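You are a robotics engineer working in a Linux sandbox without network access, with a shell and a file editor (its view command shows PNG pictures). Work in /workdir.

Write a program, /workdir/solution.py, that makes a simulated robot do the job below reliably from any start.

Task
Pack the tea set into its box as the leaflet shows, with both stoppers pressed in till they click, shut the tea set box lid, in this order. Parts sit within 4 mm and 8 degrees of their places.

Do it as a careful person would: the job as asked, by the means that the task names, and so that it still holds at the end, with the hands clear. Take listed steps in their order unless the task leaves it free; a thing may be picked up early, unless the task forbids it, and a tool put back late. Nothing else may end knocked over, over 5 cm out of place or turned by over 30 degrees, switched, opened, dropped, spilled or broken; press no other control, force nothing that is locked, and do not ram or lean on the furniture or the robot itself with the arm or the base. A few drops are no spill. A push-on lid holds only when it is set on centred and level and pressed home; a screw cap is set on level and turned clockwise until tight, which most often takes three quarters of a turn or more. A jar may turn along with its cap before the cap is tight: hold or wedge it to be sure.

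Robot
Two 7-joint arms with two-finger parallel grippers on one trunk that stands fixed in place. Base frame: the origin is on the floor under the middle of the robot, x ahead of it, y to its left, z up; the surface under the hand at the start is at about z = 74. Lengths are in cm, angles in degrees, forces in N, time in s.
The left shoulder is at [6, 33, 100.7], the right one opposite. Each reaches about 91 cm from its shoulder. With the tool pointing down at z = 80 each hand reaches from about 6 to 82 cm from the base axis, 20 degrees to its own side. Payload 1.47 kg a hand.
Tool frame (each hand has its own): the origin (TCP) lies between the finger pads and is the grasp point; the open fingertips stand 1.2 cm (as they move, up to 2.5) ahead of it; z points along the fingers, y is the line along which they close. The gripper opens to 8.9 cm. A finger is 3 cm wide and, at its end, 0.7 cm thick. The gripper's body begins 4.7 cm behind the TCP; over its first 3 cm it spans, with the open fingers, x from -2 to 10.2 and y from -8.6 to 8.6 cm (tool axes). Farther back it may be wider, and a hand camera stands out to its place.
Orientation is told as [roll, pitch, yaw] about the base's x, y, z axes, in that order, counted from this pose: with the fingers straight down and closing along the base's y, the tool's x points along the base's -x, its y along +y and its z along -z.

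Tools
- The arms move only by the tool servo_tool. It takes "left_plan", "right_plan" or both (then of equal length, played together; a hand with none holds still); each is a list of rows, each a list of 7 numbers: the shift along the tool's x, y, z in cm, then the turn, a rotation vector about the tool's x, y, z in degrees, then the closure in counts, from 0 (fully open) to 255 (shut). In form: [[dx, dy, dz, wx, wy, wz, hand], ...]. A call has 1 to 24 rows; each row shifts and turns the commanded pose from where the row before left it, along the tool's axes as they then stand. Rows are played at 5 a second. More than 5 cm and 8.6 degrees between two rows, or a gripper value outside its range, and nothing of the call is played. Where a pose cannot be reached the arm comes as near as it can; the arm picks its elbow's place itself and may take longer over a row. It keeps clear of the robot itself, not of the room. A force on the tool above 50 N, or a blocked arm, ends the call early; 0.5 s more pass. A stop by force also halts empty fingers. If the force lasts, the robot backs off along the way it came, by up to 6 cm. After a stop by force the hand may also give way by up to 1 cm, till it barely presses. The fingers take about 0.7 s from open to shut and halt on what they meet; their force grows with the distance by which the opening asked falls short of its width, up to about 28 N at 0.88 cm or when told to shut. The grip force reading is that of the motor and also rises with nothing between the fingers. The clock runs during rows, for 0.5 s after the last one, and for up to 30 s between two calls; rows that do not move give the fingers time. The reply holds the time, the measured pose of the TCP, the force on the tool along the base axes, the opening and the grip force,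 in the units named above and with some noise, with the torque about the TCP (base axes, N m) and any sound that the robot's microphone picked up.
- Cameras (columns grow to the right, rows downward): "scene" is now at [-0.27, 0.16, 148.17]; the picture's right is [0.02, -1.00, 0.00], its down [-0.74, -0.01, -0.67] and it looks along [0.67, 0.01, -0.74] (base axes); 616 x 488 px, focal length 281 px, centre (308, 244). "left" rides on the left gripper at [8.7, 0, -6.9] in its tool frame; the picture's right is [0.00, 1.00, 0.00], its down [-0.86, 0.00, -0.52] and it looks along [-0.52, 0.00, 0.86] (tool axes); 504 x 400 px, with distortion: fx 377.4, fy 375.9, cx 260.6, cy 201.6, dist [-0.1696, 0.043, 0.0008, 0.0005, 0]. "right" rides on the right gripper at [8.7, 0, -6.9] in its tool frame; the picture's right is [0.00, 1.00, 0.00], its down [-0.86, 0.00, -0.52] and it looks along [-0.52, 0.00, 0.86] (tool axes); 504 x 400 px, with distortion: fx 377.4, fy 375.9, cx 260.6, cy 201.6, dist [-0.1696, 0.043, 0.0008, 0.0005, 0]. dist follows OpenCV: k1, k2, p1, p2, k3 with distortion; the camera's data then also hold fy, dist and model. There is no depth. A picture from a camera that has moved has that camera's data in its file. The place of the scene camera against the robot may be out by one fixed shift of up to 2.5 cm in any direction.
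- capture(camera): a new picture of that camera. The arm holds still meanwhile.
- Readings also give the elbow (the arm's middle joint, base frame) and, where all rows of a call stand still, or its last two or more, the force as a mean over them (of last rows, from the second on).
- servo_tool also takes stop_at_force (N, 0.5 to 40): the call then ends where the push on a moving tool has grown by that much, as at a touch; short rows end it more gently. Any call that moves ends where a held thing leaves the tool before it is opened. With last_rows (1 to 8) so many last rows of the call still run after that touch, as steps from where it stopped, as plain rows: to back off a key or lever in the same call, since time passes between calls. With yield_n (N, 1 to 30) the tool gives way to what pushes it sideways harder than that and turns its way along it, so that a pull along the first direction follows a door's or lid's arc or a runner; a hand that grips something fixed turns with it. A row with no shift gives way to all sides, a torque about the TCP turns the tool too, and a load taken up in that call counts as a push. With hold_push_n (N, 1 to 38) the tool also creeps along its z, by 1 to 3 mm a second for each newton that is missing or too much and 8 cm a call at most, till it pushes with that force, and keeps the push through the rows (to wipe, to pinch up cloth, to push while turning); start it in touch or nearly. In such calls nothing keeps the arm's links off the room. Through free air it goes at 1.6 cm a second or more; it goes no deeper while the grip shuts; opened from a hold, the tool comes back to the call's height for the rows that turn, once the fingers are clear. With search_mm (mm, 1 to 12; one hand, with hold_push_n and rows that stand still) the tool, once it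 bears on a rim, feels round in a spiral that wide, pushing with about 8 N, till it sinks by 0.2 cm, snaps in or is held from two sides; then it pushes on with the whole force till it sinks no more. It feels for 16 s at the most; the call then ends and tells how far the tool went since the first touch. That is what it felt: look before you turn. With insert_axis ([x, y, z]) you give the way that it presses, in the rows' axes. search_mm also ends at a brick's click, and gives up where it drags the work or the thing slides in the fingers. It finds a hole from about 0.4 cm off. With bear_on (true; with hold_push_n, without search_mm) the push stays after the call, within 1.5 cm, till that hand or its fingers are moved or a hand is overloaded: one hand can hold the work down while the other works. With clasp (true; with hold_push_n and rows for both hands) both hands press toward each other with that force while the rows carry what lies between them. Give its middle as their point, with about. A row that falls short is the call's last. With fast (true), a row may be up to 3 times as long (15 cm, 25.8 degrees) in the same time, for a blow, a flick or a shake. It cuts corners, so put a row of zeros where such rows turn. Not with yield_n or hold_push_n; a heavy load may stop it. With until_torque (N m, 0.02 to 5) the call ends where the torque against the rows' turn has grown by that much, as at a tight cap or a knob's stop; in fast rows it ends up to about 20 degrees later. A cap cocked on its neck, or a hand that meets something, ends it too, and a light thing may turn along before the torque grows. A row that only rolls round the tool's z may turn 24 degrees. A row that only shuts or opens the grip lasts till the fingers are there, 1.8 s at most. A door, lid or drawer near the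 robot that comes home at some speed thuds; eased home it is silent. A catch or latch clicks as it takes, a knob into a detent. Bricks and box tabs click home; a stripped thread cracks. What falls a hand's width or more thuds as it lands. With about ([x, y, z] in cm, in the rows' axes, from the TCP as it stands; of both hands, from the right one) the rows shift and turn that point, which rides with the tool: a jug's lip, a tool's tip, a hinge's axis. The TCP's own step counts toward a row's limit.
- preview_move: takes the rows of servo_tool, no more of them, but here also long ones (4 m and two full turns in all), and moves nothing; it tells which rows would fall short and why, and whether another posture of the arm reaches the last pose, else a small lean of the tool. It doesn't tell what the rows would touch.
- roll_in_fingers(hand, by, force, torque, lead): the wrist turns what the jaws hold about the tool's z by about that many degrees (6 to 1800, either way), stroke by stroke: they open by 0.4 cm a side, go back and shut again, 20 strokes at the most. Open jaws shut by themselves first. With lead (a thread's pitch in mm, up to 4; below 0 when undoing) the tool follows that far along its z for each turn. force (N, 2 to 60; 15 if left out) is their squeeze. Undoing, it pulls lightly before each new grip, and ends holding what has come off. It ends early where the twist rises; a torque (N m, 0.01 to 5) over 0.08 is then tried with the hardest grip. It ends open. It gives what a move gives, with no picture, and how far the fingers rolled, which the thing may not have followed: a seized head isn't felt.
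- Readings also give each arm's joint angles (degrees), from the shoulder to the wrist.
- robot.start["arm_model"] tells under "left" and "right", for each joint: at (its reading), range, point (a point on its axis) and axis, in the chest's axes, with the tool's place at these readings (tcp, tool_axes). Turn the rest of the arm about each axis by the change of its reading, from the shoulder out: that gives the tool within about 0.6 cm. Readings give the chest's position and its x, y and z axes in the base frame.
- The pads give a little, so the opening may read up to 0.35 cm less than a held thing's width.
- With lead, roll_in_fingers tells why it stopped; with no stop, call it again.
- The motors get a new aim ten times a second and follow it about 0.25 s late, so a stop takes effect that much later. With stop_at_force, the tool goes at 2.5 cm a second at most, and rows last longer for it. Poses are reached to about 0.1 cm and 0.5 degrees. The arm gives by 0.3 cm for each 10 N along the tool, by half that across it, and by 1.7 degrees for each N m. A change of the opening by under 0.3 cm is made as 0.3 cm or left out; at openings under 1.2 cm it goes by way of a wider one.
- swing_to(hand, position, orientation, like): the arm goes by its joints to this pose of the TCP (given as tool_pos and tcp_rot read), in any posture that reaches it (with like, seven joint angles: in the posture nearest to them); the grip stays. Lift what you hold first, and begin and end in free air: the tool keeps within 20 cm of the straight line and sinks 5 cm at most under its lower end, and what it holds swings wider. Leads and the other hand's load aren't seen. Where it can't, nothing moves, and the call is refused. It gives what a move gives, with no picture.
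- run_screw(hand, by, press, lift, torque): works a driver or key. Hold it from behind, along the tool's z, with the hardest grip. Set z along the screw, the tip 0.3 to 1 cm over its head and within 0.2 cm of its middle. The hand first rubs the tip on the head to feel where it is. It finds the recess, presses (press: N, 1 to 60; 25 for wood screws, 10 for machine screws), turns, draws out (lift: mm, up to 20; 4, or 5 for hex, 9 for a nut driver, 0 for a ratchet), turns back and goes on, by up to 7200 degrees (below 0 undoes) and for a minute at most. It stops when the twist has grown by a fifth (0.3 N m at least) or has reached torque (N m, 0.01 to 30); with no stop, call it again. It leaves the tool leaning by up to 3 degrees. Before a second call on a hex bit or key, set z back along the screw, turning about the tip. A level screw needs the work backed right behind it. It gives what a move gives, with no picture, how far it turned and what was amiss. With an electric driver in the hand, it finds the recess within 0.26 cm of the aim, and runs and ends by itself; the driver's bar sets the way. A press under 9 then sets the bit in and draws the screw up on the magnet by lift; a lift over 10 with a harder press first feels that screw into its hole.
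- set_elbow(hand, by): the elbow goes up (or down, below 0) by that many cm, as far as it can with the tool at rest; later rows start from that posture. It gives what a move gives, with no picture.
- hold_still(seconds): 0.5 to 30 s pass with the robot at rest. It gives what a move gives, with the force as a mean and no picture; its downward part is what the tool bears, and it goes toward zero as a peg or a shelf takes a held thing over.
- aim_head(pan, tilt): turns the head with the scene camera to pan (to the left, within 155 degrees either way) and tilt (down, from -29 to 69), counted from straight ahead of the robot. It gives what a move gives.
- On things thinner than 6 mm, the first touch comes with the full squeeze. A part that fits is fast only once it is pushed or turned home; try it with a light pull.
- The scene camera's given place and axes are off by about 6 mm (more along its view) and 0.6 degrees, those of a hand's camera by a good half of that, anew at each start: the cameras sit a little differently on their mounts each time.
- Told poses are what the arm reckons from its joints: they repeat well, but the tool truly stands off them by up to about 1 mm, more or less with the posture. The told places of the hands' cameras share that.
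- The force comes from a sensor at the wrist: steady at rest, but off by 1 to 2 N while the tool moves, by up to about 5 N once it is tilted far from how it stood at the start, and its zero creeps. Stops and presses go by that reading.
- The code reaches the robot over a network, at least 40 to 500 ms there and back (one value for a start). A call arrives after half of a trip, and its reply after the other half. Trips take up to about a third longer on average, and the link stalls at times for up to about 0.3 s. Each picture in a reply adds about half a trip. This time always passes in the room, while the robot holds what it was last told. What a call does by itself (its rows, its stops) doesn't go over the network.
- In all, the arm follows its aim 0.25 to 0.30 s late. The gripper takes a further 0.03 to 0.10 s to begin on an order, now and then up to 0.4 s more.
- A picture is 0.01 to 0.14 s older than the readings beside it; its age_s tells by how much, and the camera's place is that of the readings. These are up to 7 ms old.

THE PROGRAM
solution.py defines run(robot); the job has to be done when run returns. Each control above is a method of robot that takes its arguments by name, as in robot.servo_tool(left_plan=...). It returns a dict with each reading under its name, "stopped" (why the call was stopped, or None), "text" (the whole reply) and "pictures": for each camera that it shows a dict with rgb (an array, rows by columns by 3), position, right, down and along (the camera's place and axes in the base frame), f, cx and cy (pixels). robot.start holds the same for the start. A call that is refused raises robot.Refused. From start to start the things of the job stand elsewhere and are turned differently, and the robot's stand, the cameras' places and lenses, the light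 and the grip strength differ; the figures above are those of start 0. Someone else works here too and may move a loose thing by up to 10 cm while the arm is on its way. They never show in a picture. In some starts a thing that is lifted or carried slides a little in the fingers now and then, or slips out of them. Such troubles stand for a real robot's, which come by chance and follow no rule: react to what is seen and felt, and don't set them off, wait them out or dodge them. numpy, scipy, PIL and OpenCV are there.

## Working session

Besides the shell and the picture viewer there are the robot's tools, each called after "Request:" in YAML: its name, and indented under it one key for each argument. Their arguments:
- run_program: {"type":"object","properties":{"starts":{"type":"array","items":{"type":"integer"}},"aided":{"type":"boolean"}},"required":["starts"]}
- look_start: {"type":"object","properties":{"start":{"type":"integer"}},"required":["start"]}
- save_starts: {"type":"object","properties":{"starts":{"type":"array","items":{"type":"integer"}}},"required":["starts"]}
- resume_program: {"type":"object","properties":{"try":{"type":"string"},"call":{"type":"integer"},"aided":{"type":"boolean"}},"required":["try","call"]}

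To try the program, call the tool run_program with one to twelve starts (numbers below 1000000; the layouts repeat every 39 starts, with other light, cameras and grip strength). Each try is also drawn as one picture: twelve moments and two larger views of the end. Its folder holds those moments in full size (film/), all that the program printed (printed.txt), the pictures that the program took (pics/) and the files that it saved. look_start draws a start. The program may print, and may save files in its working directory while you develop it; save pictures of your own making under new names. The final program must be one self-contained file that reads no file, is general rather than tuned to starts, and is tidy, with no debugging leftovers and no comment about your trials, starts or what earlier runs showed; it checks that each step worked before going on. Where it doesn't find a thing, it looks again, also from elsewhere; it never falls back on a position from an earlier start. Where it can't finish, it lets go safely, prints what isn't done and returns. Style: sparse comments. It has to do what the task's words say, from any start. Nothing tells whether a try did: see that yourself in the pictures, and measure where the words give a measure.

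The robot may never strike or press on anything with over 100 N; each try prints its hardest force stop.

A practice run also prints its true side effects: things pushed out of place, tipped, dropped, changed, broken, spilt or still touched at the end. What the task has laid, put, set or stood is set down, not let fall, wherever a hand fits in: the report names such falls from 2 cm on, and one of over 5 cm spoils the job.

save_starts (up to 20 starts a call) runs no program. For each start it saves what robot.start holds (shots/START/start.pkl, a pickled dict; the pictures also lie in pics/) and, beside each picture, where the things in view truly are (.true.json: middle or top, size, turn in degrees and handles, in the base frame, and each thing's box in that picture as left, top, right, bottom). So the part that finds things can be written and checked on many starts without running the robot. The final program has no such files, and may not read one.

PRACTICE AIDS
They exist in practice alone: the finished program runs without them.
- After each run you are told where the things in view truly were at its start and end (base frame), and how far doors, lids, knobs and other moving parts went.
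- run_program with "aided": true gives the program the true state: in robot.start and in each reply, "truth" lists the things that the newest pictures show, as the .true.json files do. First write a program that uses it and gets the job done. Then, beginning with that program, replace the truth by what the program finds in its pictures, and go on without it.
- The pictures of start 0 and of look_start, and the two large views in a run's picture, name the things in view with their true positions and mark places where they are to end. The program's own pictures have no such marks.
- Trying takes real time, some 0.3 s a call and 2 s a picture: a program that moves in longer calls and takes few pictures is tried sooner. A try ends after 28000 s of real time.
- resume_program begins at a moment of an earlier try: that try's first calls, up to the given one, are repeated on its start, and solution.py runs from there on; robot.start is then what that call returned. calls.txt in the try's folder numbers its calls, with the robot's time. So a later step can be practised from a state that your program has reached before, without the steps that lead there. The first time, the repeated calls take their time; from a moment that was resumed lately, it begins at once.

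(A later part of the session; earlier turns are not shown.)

Request:
run_program:
  starts: [210,249,211,212,213,216]
  aided: true

```text
start 210: the program ran to its end; ended at 969 s after 640 calls; force stops 0; side effects: none; picture: runs/066_start210/film.png
truly, at the start (base frame, cm): tea set box middle [71.9, 11.3, 75.8], turned 1.0 degrees; celadon pot middle [60.8, 35.7, 76.4], turned 95.0 degrees; celadon pot lid middle [46.4, 14.6, 75.4], turned -75.0 degrees; celadon pitcher middle [41.0, -35.6, 76.6], turned -74.0 degrees; celadon strainer middle [62.1, -34.7, 75.2], turned 93.0 degrees; small caddy middle [44.4, 37.3, 76.5], turned 51.0 degrees; small caddy middle [59.8, -45.4, 76.5], turned -51.0 degrees; celadon cup middle [36.7, 8.9, 75.5], turned 135.0 degrees; celadon cup middle [35.7, 40.6, 75.5], turned -112.0 degrees; celadon cup middle [34.6, 32.7, 75.5], turned -9.0 degrees; celadon cup middle [49.6, -6.3, 75.5], turned -54.0 degrees; celadon cup middle [45.4, -24.7, 75.5], turned 138.0 degrees; celadon cup middle [36.9, -25.1, 75.5], turned 81.0 degrees; clay lid rest middle [34.3, -17.2, 75.3], turned -112.0 degrees; bamboo scoop middle [68.7, -11.2, 74.7], turned 43.0 degrees; caddy stopper middle [42.9, 21.4, 75.1], turned -24.0 degrees
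truly, at the end (base frame, cm): tea set box middle [72.0, 11.3, 75.8], turned 1.0 degrees; celadon pot middle [68.4, 17.3, 77.2], turned 1.0 degrees; celadon pot lid middle [69.2, 17.4, 80.0], turned 2.0 degrees; small caddy middle [58.3, 17.2, 77.3], turned 52.0 degrees; tea set box lid middle [72.0, 11.3, 81.1], turned to -0.0 degrees (shut 0.0, open 108.0); cup box middle [40.5, -54.5, 76.2], turned -87.0 degrees; tea brick middle [50.0, -54.5, 75.3], turned -87.0 degrees
truly, parts that move: tea set box lid turns from 0 (shut) to 108 (open) degrees: -0 at the start, -0 to -0 on the way, -0 at the end
[310] Setback: the fingers missed the lid rest
[640] The tea set is packed and the lid is shut.
calls 640 pics 115 cpu 77

start 249: the program ran to its end; ended at 881 s after 538 calls; force stops 0; side effects: none; picture: runs/066_start249/film.png
truly, at the start (base frame, cm): tea set box middle [71.9, 11.3, 75.8], turned 1.0 degrees; celadon pot middle [60.8, 35.7, 76.4], turned 95.0 degrees; celadon pot lid middle [46.4, 14.5, 75.4], turned -75.0 degrees; celadon pitcher middle [41.0, -35.7, 76.6], turned -74.0 degrees; celadon strainer middle [62.1, -34.7, 75.2], turned 93.0 degrees; small caddy middle [44.4, 37.3, 76.5], turned 51.0 degrees; small caddy middle [59.8, -45.4, 76.5], turned -51.0 degrees; celadon cup middle [36.7, 8.9, 75.5], turned 135.0 degrees; celadon cup middle [35.7, 40.5, 75.5], turned -112.0 degrees; celadon cup middle [34.6, 32.7, 75.5], turned -9.0 degrees; celadon cup middle [49.6, -6.3, 75.5], turned -54.0 degrees; celadon cup middle [45.4, -24.7, 75.5], turned 138.0 degrees; celadon cup middle [36.9, -25.1, 75.5], turned 81.0 degrees; clay lid rest middle [34.3, -17.2, 75.3], turned -112.0 degrees; bamboo scoop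 middle [68.7, -11.2, 74.7], turned 43.0 degrees; caddy stopper middle [42.9, 21.4, 75.1], turned -24.0 degrees
truly, at the end (base frame, cm): tea set box middle [72.0, 10.8, 75.8], turned 2.0 degrees; celadon pot middle [68.3, 16.7, 77.2], turned 2.0 degrees; celadon pot lid middle [68.9, 16.6, 80.0], turned 2.0 degrees; small caddy middle [58.2, 16.4, 77.3], turned 53.0 degrees; caddy stopper middle [58.2, 16.4, 80.1], turned -23.0 degrees; tea set box lid middle [72.0, 10.7, 81.1], turned to -0.0 degrees (shut 0.0, open 108.0); cup box middle [40.5, -54.5, 76.2], turned -87.0 degrees; tea brick middle [50.0, -54.5, 75.3], turned -87.0 degrees
truly, parts that move: tea set box lid turns from 0 (shut) to 108 (open) degrees: -0 at the start, -0 to -0 on the way, -0 at the end
[538] The tea set is packed and the lid is shut.
calls 538 pics 92 cpu 67

start 211: the program ran to its end; ended at 729 s after 458 calls; force stops 0; side effects: none; picture: runs/066_start211/film.png
truly, at the start (base frame, cm): tea set box middle [50.0, -1.0, 75.8], turned -90.0 degrees; celadon pot middle [68.7, 24.3, 76.4], turned -87.0 degrees; celadon pot lid middle [57.2, 22.7, 75.4], turned 92.0 degrees; celadon pitcher middle [70.6, -20.3, 76.6], turned 17.0 degrees; celadon strainer middle [55.4, -25.1, 75.2], turned 97.0 degrees; small caddy middle [50.1, 36.4, 76.5], turned 163.0 degrees; small caddy middle [47.8, -41.9, 76.5], turned -89.0 degrees; celadon cup middle [43.7, 24.1, 75.5], turned -126.0 degrees; celadon cup middle [31.8, 13.0, 75.5], turned 57.0 degrees; celadon cup middle [34.8, 22.7, 75.5], turned 134.0 degrees; celadon cup middle [39.5, -37.2, 75.5], turned 153.0 degrees; celadon cup middle [38.4, -27.1, 75.5], turned 80.0 degrees; celadon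 cup middle [52.1, -33.5, 75.5], turned 22.0 degrees; clay tea pet middle [33.8, 34.5, 75.4], turned -34.0 degrees; clay lid rest middle [34.3, -13.0, 75.3], turned -40.0 degrees; bamboo scoop middle [65.1, -33.5, 74.7], turned -73.0 degrees
truly, at the end (base frame, cm): tea set box middle [50.1, -1.0, 75.8], turned -90.0 degrees; celadon pot middle [56.1, 2.6, 77.2], turned -89.0 degrees; celadon pot lid middle [56.1, 1.9, 80.0], turned -92.0 degrees; celadon pitcher middle [56.0, -7.2, 77.4], turned -91.0 degrees; celadon strainer middle [56.0, -7.3, 80.2], turned 96.0 degrees; small caddy middle [56.1, 12.6, 77.3], turned 163.0 degrees; small caddy middle [55.9, -14.7, 77.3], turned -90.0 degrees; bamboo scoop middle [48.7, -1.5, 77.5], turned -90.0 degrees; caddy stopper middle [56.1, 12.6, 80.1], turned 170.0 degrees; caddy stopper middle [55.9, -14.7, 80.1], turned -5.0 degrees; tea set box lid middle [50.0, -1.0, 81.1], turned to -0.0 degrees (shut 0.0, open 108.0); cup box middle [40.5, -59.5, 76.2], turned -87.0 degrees; tea brick middle [50.0, -59.5, 75.3], turned -87.0 degrees
truly, parts that move: tea set box lid turns from 0 (shut) to 108 (open) degrees: -0 at the start, -0 to -0 on the way, -0 at the end
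[457] The tea set is packed and the lid is shut.
calls 457 pics 78 cpu 56

start 212: the program ran to its end; ended at 730 s after 407 calls; force stops 0; side effects: none; picture: runs/066_start212/film.png
truly, at the start (base frame, cm): tea set box middle [59.1, 8.8, 75.8], turned -86.0 degrees; celadon pot middle [59.7, 36.6, 76.4], turned -97.0 degrees; celadon pot lid middle [70.1, 34.2, 75.4], turned 159.0 degrees; celadon pitcher middle [51.8, -18.7, 76.6], turned -124.0 degrees; celadon strainer middle [57.0, -31.3, 75.2], turned 91.0 degrees; small caddy middle [57.2, 46.8, 76.5], turned 86.0 degrees; small caddy middle [41.6, -10.3, 76.5], turned -20.0 degrees; celadon cup middle [44.1, 35.1, 75.5], turned 145.0 degrees; celadon cup middle [36.1, 31.7, 75.5], turned -89.0 degrees; celadon cup middle [39.7, 4.3, 75.5], turned 11.0 degrees; celadon cup middle [39.5, -20.6, 75.5], turned 46.0 degrees; celadon cup middle [65.4, -37.5, 75.5], turned -106.0 degrees; celadon cup middle [45.3, -35.6, 75.5], turned 162.0 degrees; clay tea pet middle [39.8, 45.3, 75.4], turned 41.0 degrees; clay lid rest middle [33.8, -9.7, 75.3], turned 171.0 degrees; bamboo scoop middle [64.8, -22.6, 74.7], turned -103.0 degrees
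truly, at the end (base frame, cm): tea set box middle [59.1, 8.8, 75.8], turned -86.0 degrees; celadon pot middle [64.8, 12.8, 77.2], turned -86.0 degrees; celadon pot lid middle [64.9, 12.3, 80.0], turned -88.0 degrees; celadon pitcher middle [65.4, 3.2, 77.4], turned -84.0 degrees; celadon strainer middle [65.5, 3.1, 80.2], turned 110.0 degrees; small caddy middle [64.2, 22.9, 77.3], turned 48.0 degrees; small caddy middle [66.0, -4.6, 77.3], turned 14.0 degrees; celadon cup middle [51.4, 17.1, 77.4], turned 118.0 degrees; celadon cup middle [51.8, 11.3, 77.4], turned -85.0 degrees; celadon cup middle [52.2, 5.4, 77.4], turned 49.0 degrees; celadon cup middle [52.6, -0.4, 77.4], turned 151.0 degrees; bamboo scoop middle [57.8, 8.3, 77.5], turned -86.0 degrees; caddy stopper middle [64.2, 22.9, 80.1], turned 19.0 degrees; caddy stopper middle [66.0, -4.6, 80.1], turned 76.0 degrees; tea set box lid middle [59.0, 8.8, 81.1], turned to -0.0 degrees (shut 0.0, open 108.0); cup box middle [40.5, -49.5, 76.2], turned -87.0 degrees
truly, parts that move: tea set box lid turns from 0 (shut) to 108 (open) degrees: -0 at the start, -0 to -0 on the way, -0 at the end
[88] Setback: lifting the black caddy was stopped: stopped in row 5 (left hand): the held thing left the tool; the commanded pose is now the measured one
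[407] The tea set is packed and the lid is shut.
calls 407 pics 76 cpu 37

start 213: the program ran to its end; ended at 704 s after 456 calls; force stops 0; side effects: none; picture: runs/066_start213/film.png
truly, at the start (base frame, cm): tea set box middle [69.5, 8.1, 75.8], turned -88.0 degrees; celadon pot middle [72.0, 33.0, 76.4], turned -173.0 degrees; celadon pot lid middle [59.4, 31.8, 75.4], turned 175.0 degrees; celadon pitcher middle [49.0, -12.6, 76.6], turned -122.0 degrees; celadon strainer middle [28.5, -30.8, 75.2], turned -63.0 degrees; small caddy middle [29.9, 41.0, 76.5], turned 153.0 degrees; small caddy middle [37.8, -32.1, 76.5], turned -18.0 degrees; celadon cup middle [48.7, 33.2, 75.5], turned 121.0 degrees; celadon cup middle [35.9, 27.6, 75.5], turned 61.0 degrees; celadon cup middle [45.9, 23.0, 75.5], turned 113.0 degrees; celadon cup middle [41.4, -23.5, 75.5], turned 67.0 degrees; celadon cup middle [36.3, -1.7, 75.5], turned -138.0 degrees; celadon cup middle [36.8, -11.6, 75.5], turned -119.0 degrees; clay tea pet middle [35.9, 14.9, 75.4], turned -156.0 degrees; clay lid rest middle [52.1, -24.6, 75.3], turned -138.0 degrees; bamboo scoop middle [56.6, -37.3, 74.7], turned 24.0 degrees
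truly, at the end (base frame, cm): tea set box middle [69.6, 8.1, 75.8], turned -88.0 degrees; celadon pot middle [75.3, 11.9, 77.2], turned -88.0 degrees; celadon pot lid middle [75.3, 11.4, 80.0], turned -89.0 degrees; celadon pitcher middle [75.8, 2.2, 77.4], turned -88.0 degrees; celadon strainer middle [75.9, 2.2, 80.2], turned -32.0 degrees; small caddy middle [75.1, 22.0, 77.3], turned 156.0 degrees; tea set box lid middle [69.5, 8.1, 81.1], turned to -0.0 degrees (shut 0.0, open 108.0); cup box middle [35.5, -54.5, 76.2], turned -87.0 degrees; tea brick middle [45.0, -54.5, 75.3], turned -87.0 degrees
truly, parts that move: tea set box lid turns from 0 (shut) to 108 (open) degrees: -0 at the start, -0 to -0 on the way, -0 at the end
[302] Setback: the scoop does not sit well
[456] The tea set is packed and the lid is shut.
calls 456 pics 88 cpu 42

start 216: the program ran to its end; ended at 741 s after 415 calls; force stops 0; side effects: none; picture: runs/066_start216/film.png
truly, at the start (base frame, cm): tea set box middle [46.8, 7.6, 75.8], turned -88.0 degrees; celadon pot middle [68.0, 38.8, 76.4], turned -157.0 degrees; celadon pot lid middle [49.0, 34.3, 75.4], turned 96.0 degrees; celadon pitcher middle [64.1, -17.7, 76.6], turned 35.0 degrees; celadon strainer middle [60.5, -27.2, 75.2], turned 103.0 degrees; small caddy middle [25.7, 24.1, 76.5], turned 61.0 degrees; small caddy middle [58.0, -39.8, 76.5], turned 117.0 degrees; celadon cup middle [56.4, 32.6, 75.5], turned 164.0 degrees; celadon cup middle [28.5, -4.0, 75.5], turned -64.0 degrees; celadon cup middle [44.2, -31.4, 75.5], turned -65.0 degrees; celadon cup middle [30.3, -39.2, 75.5], turned 47.0 degrees; celadon cup middle [51.3, -19.8, 75.5], turned 112.0 degrees; clay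 tea pet middle [32.9, 32.9, 75.4], turned -65.0 degrees; clay lid rest middle [42.8, -21.9, 75.3], turned 81.0 degrees; bamboo scoop middle [44.7, -40.1, 74.7], turned 16.0 degrees; caddy stopper middle [42.8, 43.2, 75.1], turned 92.0 degrees
truly, at the end (base frame, cm): tea set box middle [46.9, 7.6, 75.8], turned -88.0 degrees; celadon pot middle [52.5, 11.5, 77.2], turned -87.0 degrees; celadon pot lid middle [52.6, 10.8, 80.0], turned -88.0 degrees; celadon pitcher middle [53.2, 1.7, 77.4], turned -88.0 degrees; celadon strainer middle [53.2, 1.7, 80.2], turned 105.0 degrees; small caddy middle [52.2, 21.5, 77.3], turned 93.0 degrees; small caddy middle [53.4, -5.9, 77.3], turned 119.0 degrees; celadon cup middle [39.5, 16.1, 77.4], turned 165.0 degrees; celadon cup middle [39.9, 4.4, 77.4], turned -63.0 degrees; celadon cup middle [40.1, -1.5, 77.4], turned 34.0 degrees; celadon cup middle [39.6, 10.2, 77.4], turned 114.0 degrees; bamboo scoop middle [45.6, 7.2, 77.5], turned -88.0 degrees; caddy stopper middle [52.2, 21.5, 80.1], turned 94.0 degrees; caddy stopper middle [53.4, -5.9, 80.1], turned 64.0 degrees; tea set box lid middle [46.8, 7.6, 81.1], turned to -0.0 degrees (shut 0.0, open 108.0); cup box middle [35.5, -54.5, 76.2], turned -87.0 degrees
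truly, parts that move: tea set box lid turns from 0 (shut) to 108 (open) degrees: -0 at the start, -0 to -0 on the way, -0 at the end
[415] The tea set is packed and the lid is shut.
calls 415 pics 73 cpu 42
```

```bash
cd /workdir; cat src/g_job.py
```

```text
# ---------------------------------------------------------------- the job

RESETTINGS = 4      # how often a part that does not sit well is taken up again
YIELDING = 0.03     # cm by which the hand gives way to the lid for each N


class Packer:
    def __init__(self, robot):
        self.robot, self.world = robot, World()
        self.arms = [Arm(robot, side) for side in SIDES]
        self.planner = Planner(self.world, self.arms)
        self.head_error, self.tries, self.resettings = np.zeros(3), Counter(), Counter()
        self.origins = {}       # for each arm, the part that it took last and how
        self.lowering = []      # the moves that have lowered the lid
        self.leading = None     # the move of the hand that took the lid last
        self.recent = []        # the views since a part was last taken
        self.examined = []      # (kind, place) where a fallen part was looked for
        self.fell = {}          # where a part of each kind has last left the hand by itself

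    def free_arms(self):
        return [arm for arm in self.arms if arm not in self.planner.holds and arm.load is None]

    # Moving and looking

    def go(self, arm, goal, opening=None):
        opening = arm.opening if opening is None else opening
        arm.grip(min(opening, arm.opening))
        try:
            self.swing_along(arm, goal)
        except Mishap:
            if not arm.lost_load():
                self.planner.setbacks.append((arm, shifted(goal, -UP * HOVER)))
            raise
        arm.grip(opening)

    def swing_along(self, arm, goal):
        route = self.planner.route(arm, goal)
        for _ in range(40):
            joints, pose = route.pop(0)
            stopped = arm.swing((joints, pose))
            if arm.heard('thud') and self.world.angle and not (self.planner.holds or self.world.in_doubt):
                self.world.in_doubt = True
                raise Mishap('something has fallen, perhaps the lid')
            if stopped or norm(arm.pose[:3, 3] - pose[:3, 3]) > 1.5:
                if not arm.lost_load():
                    arm.back_off()
                    self.world.in_doubt = not self.planner.holds
                break
            if not route:
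                return
            if np.abs(arm.posture[0] - joints).max() > 0.3:
                route = self.planner.route(arm, goal)
        raise Mishap(f'the {arm.side} hand did not arrive: {stopped or "it fell short"}')

    def park(self, arm):
        if arm not in self.planner.holds and norm(arm.state[:3] - arm.home[:3]) > 3:
            self.go(arm, arm.home)

    def travel(self, arm, goal, opening=None):
        for other in set(self.arms) - {arm}:
            self.park(other)
        self.go(arm, goal, opening)

    def look(self, arm):
        view = arm.look()
        view.solids = self.world.solids()
        for holder, balls in self.planner.holds.items():
            if holder is not arm:
                view.cover_balls(balls[:, :3], balls[:, 3] - 1.5)
        self.recent = self.recent[-40:] + [view]
        return view

    def viewpoints(self, arm, targets, distance):
        """Free states, at random, from which the hand's camera looks at the targets."""
        random = self.planner.random
        states = np.c_[np.zeros((len(targets), 3)), random.uniform(-180, 180, len(targets)),
                       random.choice([0, 15, 31, 31, 45, 60, 75], len(targets))]
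        camera = tool_frame(states) @ CAMERA
        states = arm.chain.unwound(shifted(states, targets - distance * camera[:, :3, 2] - camera[:, :3, 3]))
        states = states[(states[:, 2] > TABLE + 11) & (np.abs(states[:, 3] - arm.chain.azimuth(states)) < 150)]
        return states[self.planner.room(arm, states, OPEN, least=3) > 3] if len(states) else states

    def imagine(self, arm, state):
        return arm.wide_view.but(pose=tool_frame(state) @ CAMERA, solids=self.world.solids())

    def look_from_head(self):
        picture = self.robot.capture(camera='scene')['pictures']['scene']
        scene = View(picture, np.median(View(picture).tone[..., :2], (0, 1)))
        scene.pose = frame(self.head_error) @ scene.told
        return scene

    def spot_box(self):
        """Find the open box with the head's camera, which is turned if it has to be."""
        for aim in (None, (0, 45), (25, 45), (-25, 45), (0, 30)):
            if aim:
                self.robot.aim_head(pan=aim[0], tilt=aim[1])
            scene = self.look_from_head()
            box, _, match = find_box(scene)
            if match > 0.75:
                return scene, box
        raise Mishap('the open box was not found')

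    def prepare(self):
        for arm in self.arms[::-1]:
            arm.swing(arm.posture_at(arm.home))
            arm.wide_view = arm.look()
        scene, box = self.spot_box()
        self.world.box = box
        self.world.furnish(scene)
        views = []
        for arm in self.arms:
            views += self.calibrate(arm)
            self.head_error = self.world.box[:3, 3] - box[:3, 3]
            scene.pose = frame(self.head_error) @ scene.told
            self.world.furnish(scene)
        for view in views:
            view.solids = self.world.solids()
            self.world.note(view)

    def calibrate(self, arm):
        """Look at the box from several sides, to find both it and how the camera sits on the hand."""
        world, views, boxes, headings = self.world, [], [], []
        for distance in (36, 21, 33, 21, 30, 36):
            targets = apply(world.box, self.planner.random.uniform((-9, -8, FOAM), (9, 3, FOAM), (400, 3)))
            edges = apply(world.box, BOX_EDGES[::8, 0])

            def merit(state):
                new = min((abs(wrap(state[3] - other)) for other in headings), default=0)
                return np.sqrt(self.imagine(arm, state).shows(edges).mean()) * (60 + new) - 0.3 * abs(state[4] - 20)

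            state = max(self.viewpoints(arm, targets, distance), key=merit, default=None)
            if state is None:
                continue
            self.travel(arm, state, OPEN)
            view = self.look(arm)
            view.solids = view.solids[1:]
            box, agree = find_pockets(view, world.box, 1.2 if views else 4.5)
            if agree > 0.4:
                world.box = box
                views.append(view)
                boxes.append(box)
                headings.append(state[3])
            if len(views) == 4:
                break
        if len(views) < 2:
            raise Mishap(f'the {arm.side} camera could not make out the box')
        arm.eye, world.box = fit_mount(views, boxes)
        around = apply(world.box, outline(rectangle(-23, 23, -16, 11, 0), 1, True)[:, 0])
        for view in views:
            view.solids = world.solids()
        tints = np.vstack([view.sample(view.project(around[view.shows(around)]))[:, :2] for view in views])
        cast = np.median(np.r_[tints[norm(tints) < 0.22], [(0, 0)]], 0)
        arm.balance = arm.balance + cast
        for view in views:
            view.tone[..., :2] -= cast
        return views

    def survey(self, enough, passes=1):
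        """Look over the table till enough() holds or nothing is left to see."""
        world = self.world
        for _ in range(20):
            doubtful = [part.at for part in world.loose() if not part.sure and world.missing()[part.kind]]
            wanted = np.vstack([world.cells[(world.seen < passes) & world.on_table(world.cells, 2)][::3], *doubtful * 60])
            if enough() or not len(wanted):
                break
            options = []
            for arm in self.free_arms():
                targets = self.planner.random.choice(wanted, 450)
                for state in self.viewpoints(arm, targets, 35 if passes == 1 else 27)[:90]:
                    effort = 150 + norm((state - arm.state) * [1, 1, 1, 0.2, 0.4]) + 0.7 * abs(state[4] - 31)
                    gain = world.in_view(self.imagine(arm, state), wanted).sum()
                    options.append((gain / effort, arm, state))
            merit, arm, state = max(options, key=lambda option: option[0], default=(0, None, None))
            if merit == 0:
                break
            self.travel(arm, state, OPEN)
            world.note(self.look(arm))
        return enough()

    def close_up(self, point, distance=22, besides=()):
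        """A picture of a place from near by: from above, or from another side than these views."""
        def effort(arm, state):
            along = (tool_frame(state) @ CAMERA)[:3, 2]
            askew = max((100 * along @ view.pose[:3, 2] for view in besides), default=0.5 * abs(state[4] - 31))
            return norm((state - arm.state) * [1, 1, 1, 0.2, 0.4]) + 4 * askew

        for farther in (0, 5, 10, 17):
            options = [(arm, state) for arm in self.free_arms()
                       for state in self.viewpoints(arm, np.tile(point, (300, 1)), distance + farther)
                       if self.world.in_view(self.imagine(arm, state), point[None])[0]]
            if options:
                arm, state = min(options, key=lambda option: effort(*option))
                self.travel(arm, state, OPEN)
                return self.look(arm)
        raise Mishap('no hand can get a close look')

    def refit_box(self, view, load=None):
        world, covered = self.world, view.covered.copy()
        for part in world.parts + [load] * bool(load):
            view.paint(apply(part.pose, part.kind.hull), covered, grow=3)
        view = view.but(covered=covered, solids=view.solids[1:])
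        if view.shows(apply(world.box, BOX_EDGES[:, 0])).sum() > 30:
            box, agree = follow_box(view, world.box)
            if agree > 0.5:
                world.set_box(box)
                world.checked = False
            elif agree < 0.35 and not world.checked:
                world.in_doubt = True
                raise Mishap('the box is not where it was')

    def check_box(self):
        """See from the head where the box stands and at which angle its lid rests."""
        world = self.world
        for arm in self.arms:
            self.park(arm)
        box, world.angle, match = find_box(self.look_from_head(), world.box, world.rest)
        if match > 0.8 and norm(twist(inverse(world.box) @ box) * [1, 1, 0, 0, 0, 0.3]) > 1:
            world.set_box(box)
        world.in_doubt, world.checked = False, True

    # Taking and putting

    def reach_for(self, part, target):
        """Bring a hand over the part and look at it from there. Gives the way to move it."""
        hidden = False
        for looks in range(5):
            way = self.planner.way(part, target, self.free_arms())
            if way is None:
                raise Mishap(f'no grip for the {part.kind.name}')
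            hover = shifted(way.take, UP * HOVER)
            if looks and norm((way.arm.state - hover) * [1, 1, 1, 0.06, 0.06]) < 1.5:
                break
            self.travel(way.arm, hover, part.gape)
            if hidden or looks == 4:
                break
            view = self.look(way.arm)
            hidden = self.world.on_table(part.at) and likeness(view, part.kind, part.pose)[1] < 0.7
            if not hidden:
                self.inspect(view, part)
            if hidden or not (looks or part.turn_seen):
                self.inspect(self.close_up(part.at + UP * part.kind.height, 17, [view] * (part.kind is PITCHER)), part)
        return way

    def inspect(self, view, part):
        kind = part.kind
        if not self.world.on_table(part.at):
            self.measure([view], part, 0.02)
            return
        sightings = judge(view, [(other, part.pose) for other in KINDS if other.colour == kind.colour])
        if sightings:
            part.weight = 0
            self.world.update(part, view, sightings)
        if not any(one.kind is kind and one.score > 0.35 for one in sightings):
            self.world.forget(part, 14)
            self.world.note(view)
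        if part.kind is not kind or part not in self.world.parts:
            raise Mishap(f'the {kind.name} is not where it was seen')

    def take(self, part, way):
        arm, kind, world = way.arm, part.kind, self.world
        arm.align(shifted(way.take, UP * 3))
        if arm.line(way.take, 0.5, stop_at_force=6) and arm.state[2] > way.take[2] + 0.3:
            self.give_way(arm, way.take, f'the fingers met something at the {kind.name}')
        arm.grip(part.width - SQUEEZE)
        width = float(arm.read('opening'))
        if not part.width - 0.6 < width < part.width + 0.5:
            empty = width < arm.opening + 0.2
            if empty:
                world.mirages.append((kind, part.at))
            if empty or world.on_table(part.at):
                world.forget(part, 14)
            arm.grip(part.gape)
            self.give_way(arm, way.take, f'the fingers missed the {kind.name}')
        tool = arm.pose
        across = (part.at - tool[:3, 3]) @ tool[:3, 1] * tool[:3, 1]
        turn = wrap(arm.state[3] - yaw_of(part.pose), 180) if kind is SCOOP else 0
        arm.load = Part(kind, inverse(tool) @ frame(-across) @ part.pose @ frame(turn=turn))
        world.parts.remove(part)
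        self.origins[arm], self.recent = (part, way), []
        if stopped := arm.line(shifted(way.take, UP * HOVER), 1.0):
            raise Mishap(f'lifting the {kind.name} was stopped: {stopped}')

    def give_way(self, arm, state, reason):
        self.planner.setbacks.append((arm, state))
        arm.line(shifted(arm.state, UP * (state[2] + HOVER - arm.state[2])))
        raise Mishap(reason)

    def sight_load(self, arm, jolted):
        """Measure how the held part sits in the fingers. Gives the picture and the part's pose."""
        view, tool, load = self.look(arm), arm.pose, arm.load
        kind, width = load.kind, float(arm.read('opening'))
        if not arm.holds_load():
            raise Mishap(f'the {kind.name} slipped out of the fingers')
        tip = tip_ahead(width)
        fingers = [cuboid(tool, (-1.55, 1.55), y, (tip - 5, tip + 0.05))
                   for y in ((width / 2, width / 2 + 1.3), (-width / 2 - 1.3, -width / 2))]
        close, pose = [view.but(covered=0 * view.covered, solids=fingers)], tool @ load.pose
        pads, turn = frame(apply(pose, UP * kind.contact), arm.state[3]), bool(kind.period)
        rough = fit_part(close, kind, pose, (0.5, 0.1, 0.5, 1, 5, 0), (1.0, 0.5, 0.2), False, pads)[0]
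        starts = [(pose, 0.05), (rough, 0.05), *[(frame(-UP * slide) @ pose, 0.15) for slide in (0.35, 0.7, 1.05)]]
        firm, *slid = (fit_part(close, kind, start, (0.08, 0.05, rise, 0.3, 1 + 2 * jolted, 2 * turn), (0.25, 0.15, 0.1), True, pads)
                       for start, rise in starts)
        pose, agree = max(firm, *slid, key=lambda found: found[1] + 0.15 * (found is firm))
        if agree > 0.4:
            load.pose = inverse(tool) @ pose
        return view, Part(kind, tool @ load.pose)

    def aim(self, arm, target, heading):
        """The state at which the held part stands upright at the target."""
< truncated lines 312-456 >
...0.35 if on_top else 0
            if arm.follow(tool_frame(shifted(states[1:], UP * lift)), stop_at_force=12):
                planner.setbacks.append((arm, states[1]))
            arm.line(shifted(arm.state, UP * 3))
            world.forget(part, 14)
            world.note(self.close_up(part.at))
        return True

    def set_down(self, arm, part, goal):
        arm.line(shifted(goal, UP * 1.5), 1.0)
        arm.line(goal, 0.25, stop_at_force=3)
        pose = arm.pose @ arm.load.pose
        if part.toppled:
            arm.let_go()
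            return self.seek(arm, replace(part, pose=pose))
        height = TABLE if self.world.on_table(pose[:3, 3]) else part.at[2]
        part.pose = frame([*pose[:2, 3], height], yaw_of(pose) if part.kind.period else 0)
        part.weight = part.turn_weight = 0
        part.trust = 1.0
        self.release(arm, part)
        self.world.note(self.look(arm))

    # The lid

    def sight_lid(self, arm):
        world, view = self.world, self.look(arm)
        self.refit_box(view)
        if self.planner.holds:
            world.angle = follow_lid(view, world.box, world.angle, 10)
        elif world.angle:
            angle = follow_lid(view, world.box, world.angle, 28)
            world.angle = world.rest = angle if angle < LID_OPEN - 6 else LID_OPEN

    def take_lid(self, move):
        arm, world, handle, move.shy = move.arm, self.world, move.handle, 0
        self.travel(arm, backed_off(move.state(world.box, world.angle), HOVER), handle.gape)
        self.sight_lid(arm)
        if self.planner.holds and abs(world.angle - move.angles[0]) > 2:
            self.lead_lid(self.leading, move.angles[0])
            self.sight_lid(arm)
        state = move.state(world.box, world.angle)
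        arm.align(backed_off(state, 2.5))
        move.idle = arm.read('wrist_force')
        if arm.line(state, 0.5, stop_at_force=3):
            move.shy = min(norm((arm.state - state)[:3]) + 0.2, 0.7)
            arm.line(move.state(world.box, world.angle), 0.5, stop_at_force=3)
        if norm((arm.state - state)[:3]) < 0.9:
            arm.grip(max(handle.width - 0.6, 0.1))
        self.check_lid(move, 'the fingers missed the lid')
        self.planner.holds[arm], self.leading = arm.balls(arm.posture), move

    def check_lid(self, move, reason, failed=False):
        if failed or abs(move.arm.read('opening') - move.handle.width) > 0.2:
            self.planner.setbacks.append((move.arm, move.arm.state))
            self.let_lid_go(move.arm)
            self.world.in_doubt = not self.planner.holds
            raise Mishap(reason)

    def let_lid_go(self, arm):
        arm.grip(min(arm.opening + 2.2, OPEN))
        self.planner.holds.pop(arm, None)
        self.lowering = self.lowering if self.planner.holds else []
        arm.line(backed_off(arm.state, HOVER), 1.0)

    def lead_lid(self, move, end):
        """Turn the held lid to this angle. The box is light, so the hand yields to any pull in the lid's plane."""
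        world, arm = self.world, move.arm

        def axes(angle):
            return lid_frame(world.box, angle)[:3, :3]

        give = (arm.state - move.state(world.box, world.angle))[:3] @ axes(world.angle)
        angles = np.linspace(world.angle, end, 2 + int(abs(end - world.angle) / 4))[1:]
        for stretch in np.array_split(angles, (len(angles) + 1) // 2):
            stopped = arm.follow(tool_frame([shifted(move.state(world.box, a), axes(a) @ give) for a in stretch]))
            world.angle = stretch[-1]
            self.check_lid(move, 'the lid got away from the hand', stopped)
            pull = (arm.read('wrist_force') - move.idle) @ axes(world.angle)
            give += np.clip(YIELDING * pull, -0.3, 0.3) * [1, 1, 0]
        self.planner.holds[arm] = arm.balls(arm.posture)

    def swing_lid(self, move):
        """Take the lid through the move; the hand keeps hold of it unless it ends open or shut."""
        world, arm, end = self.world, move.arm, move.angles[-1]
        for other in set(self.arms) - {arm}:
            if other in self.planner.holds:
                self.let_lid_go(other)
            self.park(other)
        self.lead_lid(move, np.clip(end, 4, LID_OPEN - 2))
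        if end == 0:
            aside = (arm.state - move.state(world.box, world.angle))[:3] * [1, 1, 0]
            arm.follow(tool_frame([shifted(move.state(world.box, a), aside) for a in np.linspace(3.6, -0.8, 16)]), stop_at_force=7)
            self.check_lid(move, 'something keeps the lid from shutting', arm.state[2] > move.state(world.box, 2.8)[2])
        world.angle = end
        if end in (0, LID_OPEN):
            self.let_lid_go(arm)
        if end == LID_OPEN:
            self.sight_lid(arm)

    def lower_lid(self, moves):
        for move in moves:
            self.take_lid(move)
            self.lowering.append(move)
            self.swing_lid(move)

    def raise_lid(self):
        """Play backward the moves that have lowered the lid."""
        while self.lowering:
            move = self.lowering[-1].reversed()
            if move.arm not in self.planner.holds:
                self.take_lid(move)
            self.swing_lid(move)
            self.lowering = self.lowering[:-1]

    def seat_for(self, part):
        return next((seat for seat in self.world.empty_seats() if seat.kind is part.kind), None)

    def blocked(self, wanted):
        """This part, and those that the open lid keeps from being taken or would rest on."""
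        planner, world = self.planner, self.world
        with planner.supposing(LID_OPEN, {}):
            return [part for part in world.loose() if part is wanted or (part.sure and self.seat_for(part) and (
                world.under_lid(part) or planner.taking_cost(part, self.arms) == np.inf))]

    def fetch_blocked(self, wanted=None):
        """While one hand holds the lid down, the other brings out what stands behind it."""
        tried = []
        for _ in range(len(self.blocked(wanted)) + 3):
            if parts := [part for part in self.blocked(wanted) if part not in tried]:
                tried.append(min(parts, key=lambda part: self.planner.taking_cost(part, self.free_arms())))
                self.attempt(self.stage, tried[-1], self.seat_for(tried[-1]))
                self.survey(lambda: not self.world.missing(), 0)

    def clear_behind_lid(self, wanted):
        planner, blocked, options = self.planner, self.blocked(wanted), []
        for moves, angle, holds in planner.lowerings():
            with planner.supposing(angle, holds):
                arms = self.free_arms()
                if (planner.staging(wanted, arms, self.seat_for(wanted)) is not None
                        or planner.towing(wanted, arms) or planner.righting(wanted, arms)):
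                    effort = sum(min(planner.taking_cost(part, arms), 5) for part in blocked)
                    options.append((effort + sum(move.cost + 2 for move in moves), moves))
        if options:
            self.lower_lid(min(options, key=lambda option: option[0])[1])
            self.fetch_blocked(wanted)
            self.raise_lid()
        return bool(options)

    def bring_lid_to(self, angle):
        self.raise_lid()
        if self.world.in_doubt:
            self.check_box()
        if bool(self.world.angle) != bool(angle):
            moves = self.planner.lid_moves(self.arms, 0)
            if not moves:
                raise Mishap('no grip on the lid')
            if angle:
                self.lowering = moves
                self.raise_lid()
            else:
                self.lower_lid(moves)
            self.check_box()
            if bool(self.world.angle) != bool(angle):
                raise Mishap('the lid did not stay where it was led')

    # The whole

    def find(self, kind):
        """Loose parts of this kind; looks for them if none is known."""
        world = self.world

        def known():
            return any(part.sure for part in world.loose(kind))

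        fell_in_box = kind in self.fell and world.in_box(self.fell[kind])
        if not any(self.survey(known, passes) for passes in range(3)) and not fell_in_box:
            lowest = {tuple(holds): moves for moves, _, holds in list(self.planner.lowerings())[::-1]}
            behind = apply(world.box, (0, 2 * HALF_Y, 0))
            for moves in sorted(lowest.values(), key=lambda moves: (len(moves), -norm(moves[-1].arm.chain.shoulder - behind))):
                if not known() and world.hidden_by_lid():
                    self.lower_lid(moves)
                    self.survey(known, 2)
                    self.fetch_blocked()
                    self.raise_lid()
        if not known() and not self.examine(kind, self.fell.get(kind, world.box[:3, 3])):
            world.seen[:] = 0
            self.survey(known)
        return [part for part in world.loose(kind) if part.sure] or world.loose(kind)

    def fill(self, seat):
        parts = self.find(seat.kind)
        if not parts:
            self.tries[seat] += 2
            raise Mishap(f'no {seat.kind.name} was found')
        if inside := [part for part in parts if norm(part.at - self.world.seat_pose(seat)[:3, 3]) < 0.8 and not part.toppled]:
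            self.resettings[seat] += 1
            if self.resettings[seat] > RESETTINGS:
                inside[0].seat = seat
                return
        parts = inside or [part for part in parts if not self.world.on_table(part.at)] or parts
        ways = {part: way for part in parts if (way := self.planner.way(part, self.world.seat_pose(seat), self.arms))}
        if ways:
            self.pack(min(ways, key=lambda part: ways[part].cost), seat)
        elif not any(self.stage(part, seat) or self.clear_behind_lid(part) or self.make_room(part) for part in parts):
            self.survey(lambda: False)
            raise Mishap(f'the {seat.kind.name} cannot be reached')

    def recover(self, arm):
        """Empty the hand: set its part back where it was taken, or look for one that has slipped out."""
        arm.raise_elbow()
        for again in range(4):
            if arm.holds_load():
                part, way = self.origins[arm]
                with suppress(Mishap):
                    if self.world.in_doubt and again < 2 and not self.planner.holds:
                        self.check_box()
                    self.go(arm, shifted(way.take, UP * HOVER))
                    self.set_down(arm, part, way.take)
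        if arm.lost_load():
            lost, arm.load = replace(self.origins[arm][0], pose=arm.pose @ arm.load.pose), None
            self.seek(arm, lost)

    def seek(self, arm, lost):
        """See where and how a part has come to rest that was last known in this hand."""
        world, self.fell[lost.kind], self.recent, self.examined = self.world, lost.at, [], []
        world.forget(lost, 20)
        arm.line(shifted(arm.state, UP * 5))
        arm.sounds = ''
        self.close_up(np.array([*lost.at[:2], TABLE + FOAM]), 30)
        if not self.examine(lost.kind, lost.at) and (seat := self.seat_for(lost)) and seat.host:
            # On its host it is hard to tell from the host's neck, so the fingers will try there.
            if norm((world.seat_pose(seat)[:3, 3] - lost.at)[:2]) < 5:
                world.parts.append(Part(lost.kind, world.seat_pose(seat), {lost.kind: 1e3}, 1.0))

    def examine(self, kind, near):
        """Look from several sides at what could be a fallen part. Gives whether it was found."""
        world = self.world
        points = np.reshape(world.strays(self.recent, kind), (-1, 3))
        sightings = (norm(points[:, None] - points) < 2.5).sum(1)
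        for _ in range(4):
            tried = sum((norm(points - place) < 3 for other, place in self.examined if other is kind), 0 * sightings)
            if (tried > 1).all():
                break
            cost = norm(points - near) / 12 - np.log(sightings) + 2.5 * tried + 99 * (tried > 1)
            point, views = points[cost.argmin()], []
            self.examined.append((kind, point))
            with suppress(Mishap):
                for _ in range(3):
                    views.append(self.close_up(point + 2 * UP, 21, views))
            pose, match = world.fit_fallen(views, kind, point) if views else (None, 0)
            if match > 0.33:
                for place in (world.seat_pose(seat)[:3, 3] for seat in world.empty_seats() if seat.kind is kind):
                    if lean_of(pose) < 12 and norm((place - pose[:3, 3])[:2]) < 0.7:
                        pose = frame(place, yaw_of(pose))
                part = Part(kind, pose, {kind: 1e3}, 1.0)
                world.parts = [other for other in world.parts if other.seat or not within(other.at, [part])] + [part]
                world.note(views[0])
                return True
        return False

    def attempt(self, step, *arguments, **options):
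        """Whether the step went through. If not, the hands are emptied."""
        try:
            step(*arguments, **options)
        except Exception as mishap:
            print(f'Setback: {mishap}')
            for arm in self.arms:
                with suppress(Exception):
                    self.recover(arm)
            return False
        return True

    def work(self):
        world, tries = self.world, self.tries
        if not any(self.attempt(self.prepare) for _ in range(2)):
            return
        self.attempt(self.survey, lambda: not world.missing())
        for limit in (7, 12):
            while seat := next((seat for seat in world.empty_seats() if tries[seat] < limit and world.ready_for(seat)), None):
                tries[seat] += 1
                if self.attempt(self.bring_lid_to, LID_OPEN):
                    self.attempt(self.fill, seat)
        for _ in range(0 if world.empty_seats() else 5):
            self.attempt(self.bring_lid_to, 0)

    def finish(self):
        """Let go of everything, take the hands away and tell what is not done."""
        for arm in self.arms:
            self.attempt(self.recover, arm)
            if arm.load:
                self.attempt(arm.line, shifted(arm.state, UP * (TABLE - arm.state[2])), 0.5, stop_at_force=3)
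                self.attempt(arm.let_go)
        self.attempt(self.raise_lid)
        for arm in self.arms:
            if arm in self.planner.holds:
                self.attempt(self.let_lid_go, arm)
            self.attempt(self.park, arm)
        undone = [f'the {seat.kind.name} is not packed' for seat in self.world.empty_seats()]
        undone += [f'the {seat.kind.name} may not sit right' for seat, count in self.resettings.items() if count > RESETTINGS]
        undone += ['the lid is not shut'] * bool(self.world.angle or self.world.in_doubt)
        print('Not done: ' + '; '.join(undone) if undone else 'The tea set is packed and the lid is shut.')


def run(robot):
    packer = Packer(robot)
    try:
        packer.work()
    finally:
        packer.finish()
```

```bash
cd /workdir/dev; python3 sumrun.py 066 2>&1 | cut -c1-260; ./py fin.py 066 2>&1 | cut -c1-260; sed -n 308,460p ../src/g_job.py
```

```text
210(15) 640 calls: 162 rim black caddy | 310! fingers missed the lid rest | 487 rim tea pet | 492 rim tea pet
211(16) 457 calls: 
212(17) 407 calls: 88 LEFT TOOL | 88! Setback: lifting the black caddy was stopped: stopped in row 5 (lef | 88 LEFT TOOL
213(18) 456 calls: 302 sit scoop False [-0.04, 0.08, -0.08] y0 t0 | 302! scoop does not sit well
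216(21) 415 calls: 
249(15) 538 calls: 489 sit cup True [0.23, 0.2, 0.08] y0 t0
066_start210 115 unseen [] worst 0.31 pot lid@114 [0.28 0.13 0.06] y1 t0
066_start211 78 unseen [] worst 0.20 
066_start212 76 unseen [] worst 0.18 
066_start213 88 unseen ['black stopper'] worst 0.23 
066_start216 73 unseen [] worst 0.27 
066_start249 92 unseen ['white stopper'] worst 0.52 black caddy@91 [-0.06 -0.31  0.  ] y0 t0 | tea pet@91 [ 0.09 -0.32  0.03] y1 t0 | cup@91 [ 0.28 -0.41  0.03] y0 t0 | cup@91 [0.18 0.24 0.03] y0 t0 | cup@91 [0.33 0.4  0.03] y0 t0
        return view, Part(kind, tool @ load.pose)

    def aim(self, arm, target, heading):
        """The state at which the held part stands upright at the target."""
        held, period = arm.load.pose, arm.load.kind.period
        state = np.array([0, 0, 0, heading, upright_tilt(held)])
        if period:
            state[3] += wrap(yaw_of(target) - yaw_of(tool_frame(state) @ held), period)
        return shifted(state, target[:3, 3] - (tool_frame(state) @ held)[:3, 3])

    def put(self, way, seat):
        """Lower the held part into its seat, feeling past any rim that it meets."""
        arm, world, kind = way.arm, self.world, seat.kind
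        nudge = np.zeros(3)
        for attempt in range(5):
            held = arm.load.at
            self.refit_box(*self.sight_load(arm, attempt > 0))
            nudge *= norm(arm.load.at - held) < 0.35
            target = world.seat_pose(seat)
            if seat.host:
                target[:2, 3] = (target[:3, 3] + apply(world.filling(host_seat(seat)).pose, seat.at))[:2] / 2
            goal = shifted(self.aim(arm, target, way.put[3]), nudge)
            goal[2] = max(goal[2], way.put[2] + way.short - (0.1 if way.short else 1))
            depth = 1.0 if seat.host else FOAM - seat.at[2]
            if stopped := arm.align(shifted(goal, UP * (depth + 0.5 - way.short))):
                raise Mishap(f'lowering the {kind.name} was stopped: {stopped}')
            margin = 0.45 if kind in STOPPERS or way.short else 0.2
            away = self.feel_down(arm, shifted(goal, UP * margin), apply(target, UP * depth))
            if away is not None:
                nudge += 0.16 * away
            elif self.press_home(arm, shifted(goal, UP * min(way.put[2] + way.short - goal[2], 0))):
                part = Part(kind, target, seat=seat)
                self.release(arm, part)
                return part
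            arm.line(shifted(goal, UP * HOVER), 1.0)
        self.give_way(arm, goal, f'the {kind.name} does not go into its place')

    def feel_down(self, arm, goal, mouth):
        """Go down to the goal. If the load bears on a rim on the way, gives the way off that rim."""
        free = arm.wrench(mouth)
        for _ in range(3):
            if arm.line(goal, 0.25, stop_at_force=3.5):
                arm.line(shifted(arm.state, -0.25 * UP))
            force, torque = arm.wrench(mouth) - free
            if arm.state[2] < goal[2] + 0.2 and force[2] < 1 + 0.7 * norm(force[:2]):
                return None
            if norm(force) > 1.2:
                break
        away = force * [1, 1, 0] + np.cross(torque, UP) / arm.load.kind.extent
        return away / max(norm(away), 0.3)

    def press_home(self, arm, goal):
        if arm.load.kind not in STOPPERS:
            arm.line(goal, 0.25, stop_at_force=2)
            return True
        for force in (13, 19, 25):
            arm.line(shifted(goal, -UP * force / 8), 0.15, stop_at_force=force)
            if arm.heard('snap'):
                return True
        return False

    def release(self, arm, part):
        self.world.parts.append(part)
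        arm.let_go()

    def measure(self, views, part, rise):
        """Fit a part that is in the box. Gives the share of its edges that agree."""
        kind, world, boxes = part.kind, self.world, []
        for view in views:
            self.refit_box(view)
            boxes.append(world.box)
        views = [view.but(pose=world.box @ inverse(box) @ view.pose, solids=view.solids + [world.foam()])
                 for view, box in zip(views, boxes)]
        spread = (0.3, 0.3, rise, 2, 2 * len(views), 4 * (kind is SCOOP))
        fits = [fit_part(views, kind, part.pose, spread, (0.5, 0.25, 0.12))]
        if kind is SCOOP:       # its edges are easily mistaken for those of its slot
            fits += [fit_part(views, kind, part.pose @ frame((0, y, 0), turn), spread, (0.12, 0.1))
                     for y, turn in grid((-0.1, 0, 0.1), (-1, 0, 1))]
        part.pose, agree = max(fits, key=lambda found: found[1])
        for view in views if len(kind.marks) else ():
            turned, clarity = turn_of(view, kind, part.pose)
            if clarity > 1.8:
                part.turn_to(yaw_of(turned), clarity)
        return agree

    def sits_well(self, arm, part):
        """Whether a packed part is as the leaflet shows. In any doubt, a look from another side decides."""
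        kind, views = part.kind, [self.look(arm)]

        def well():
            part.pose, part.turn_weight = self.world.seat_pose(part.seat), 2.4
            agree = self.measure(views, part, 0.12 * len(views))
            off = inverse(self.world.seat_pose(part.seat)) @ part.pose
            end_on_rim = kind is SCOOP and abs(off[2, 0]) > sin(1.7)
            return (agree > 0.4 and norm(off[:3, 3]) < 0.38 and lean_of(off) < 5 and not end_on_rim
                    and abs(wrap(yaw_of(off), kind.period or 1)) < {POT_LID: 15, POT: 8}.get(kind, 5.5))

        if well() and part.turn_seen and kind not in (SCOOP, PITCHER):
            return True
        with suppress(Mishap):
            views.append(self.close_up(part.at + UP * kind.belly, 19, views))
        return well()

    def carry(self, way):
        self.go(way.arm, shifted(way.put, UP * HOVER))

    def pack(self, part, seat):
        way = self.reach_for(part, self.world.seat_pose(seat))
        self.take(part, way)
        self.carry(way)
        part = self.put(way, seat)
        if not self.sits_well(way.arm, part) and part.kind not in STOPPERS:
            part.seat, part.trust = None, 1.0
            raise Mishap(f'the {part.kind.name} does not sit well')

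    def stage(self, part, seat, shunned=None):
        """Move the part to a place on the table from which it can be packed."""
        if way := self.planner.righting(part, self.free_arms()):
            self.travel(way.arm, shifted(way.take, UP * HOVER), part.gape)
        elif (target := self.planner.staging(part, self.free_arms(), seat, shunned)) is not None:
            way = self.reach_for(part, target)
        else:
            return self.tow(part)
        self.take(part, way)
        self.carry(way)
        self.set_down(way.arm, part, way.put)
        return True

    def make_room(self, wanted):
        """Move away a part that stands close by."""
        near = [part for part in self.world.loose()
                if part is not wanted and part.sure and self.seat_for(part) and wanted.crowded_from(part.at)]
        near.sort(key=lambda part: norm(part.at - wanted.at))
        return any(self.stage(part, self.seat_for(part), wanted) for part in near)

    def tow(self, part):
        """Pull and turn a scoop that cannot be gripped as it lies."""
        planner, world, arms = self.planner, self.world, self.free_arms()
        if not planner.towing(part, arms):
            return False
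        world.note(self.close_up(part.at))
        for _ in range(4):
            part = next(iter(world.loose(SCOOP)), None)
            if not (plan := part and planner.taking_cost(part, arms) == np.inf and planner.towing(part, arms)):
                break
            arm, states = plan
            self.travel(arm, states[0], 0)
            on_top = arm.line(states[1], 0.4, stop_at_force=2)
            lift = arm.state[2] - states[1, 2] - 0.35 if on_top else 0
            if arm.follow(tool_frame(shifted(states[1:], UP * lift)), stop_at_force=12):
                planner.setbacks.append((arm, states[1]))
            arm.line(shifted(arm.state, UP * 3))
            world.forget(part, 14)
```

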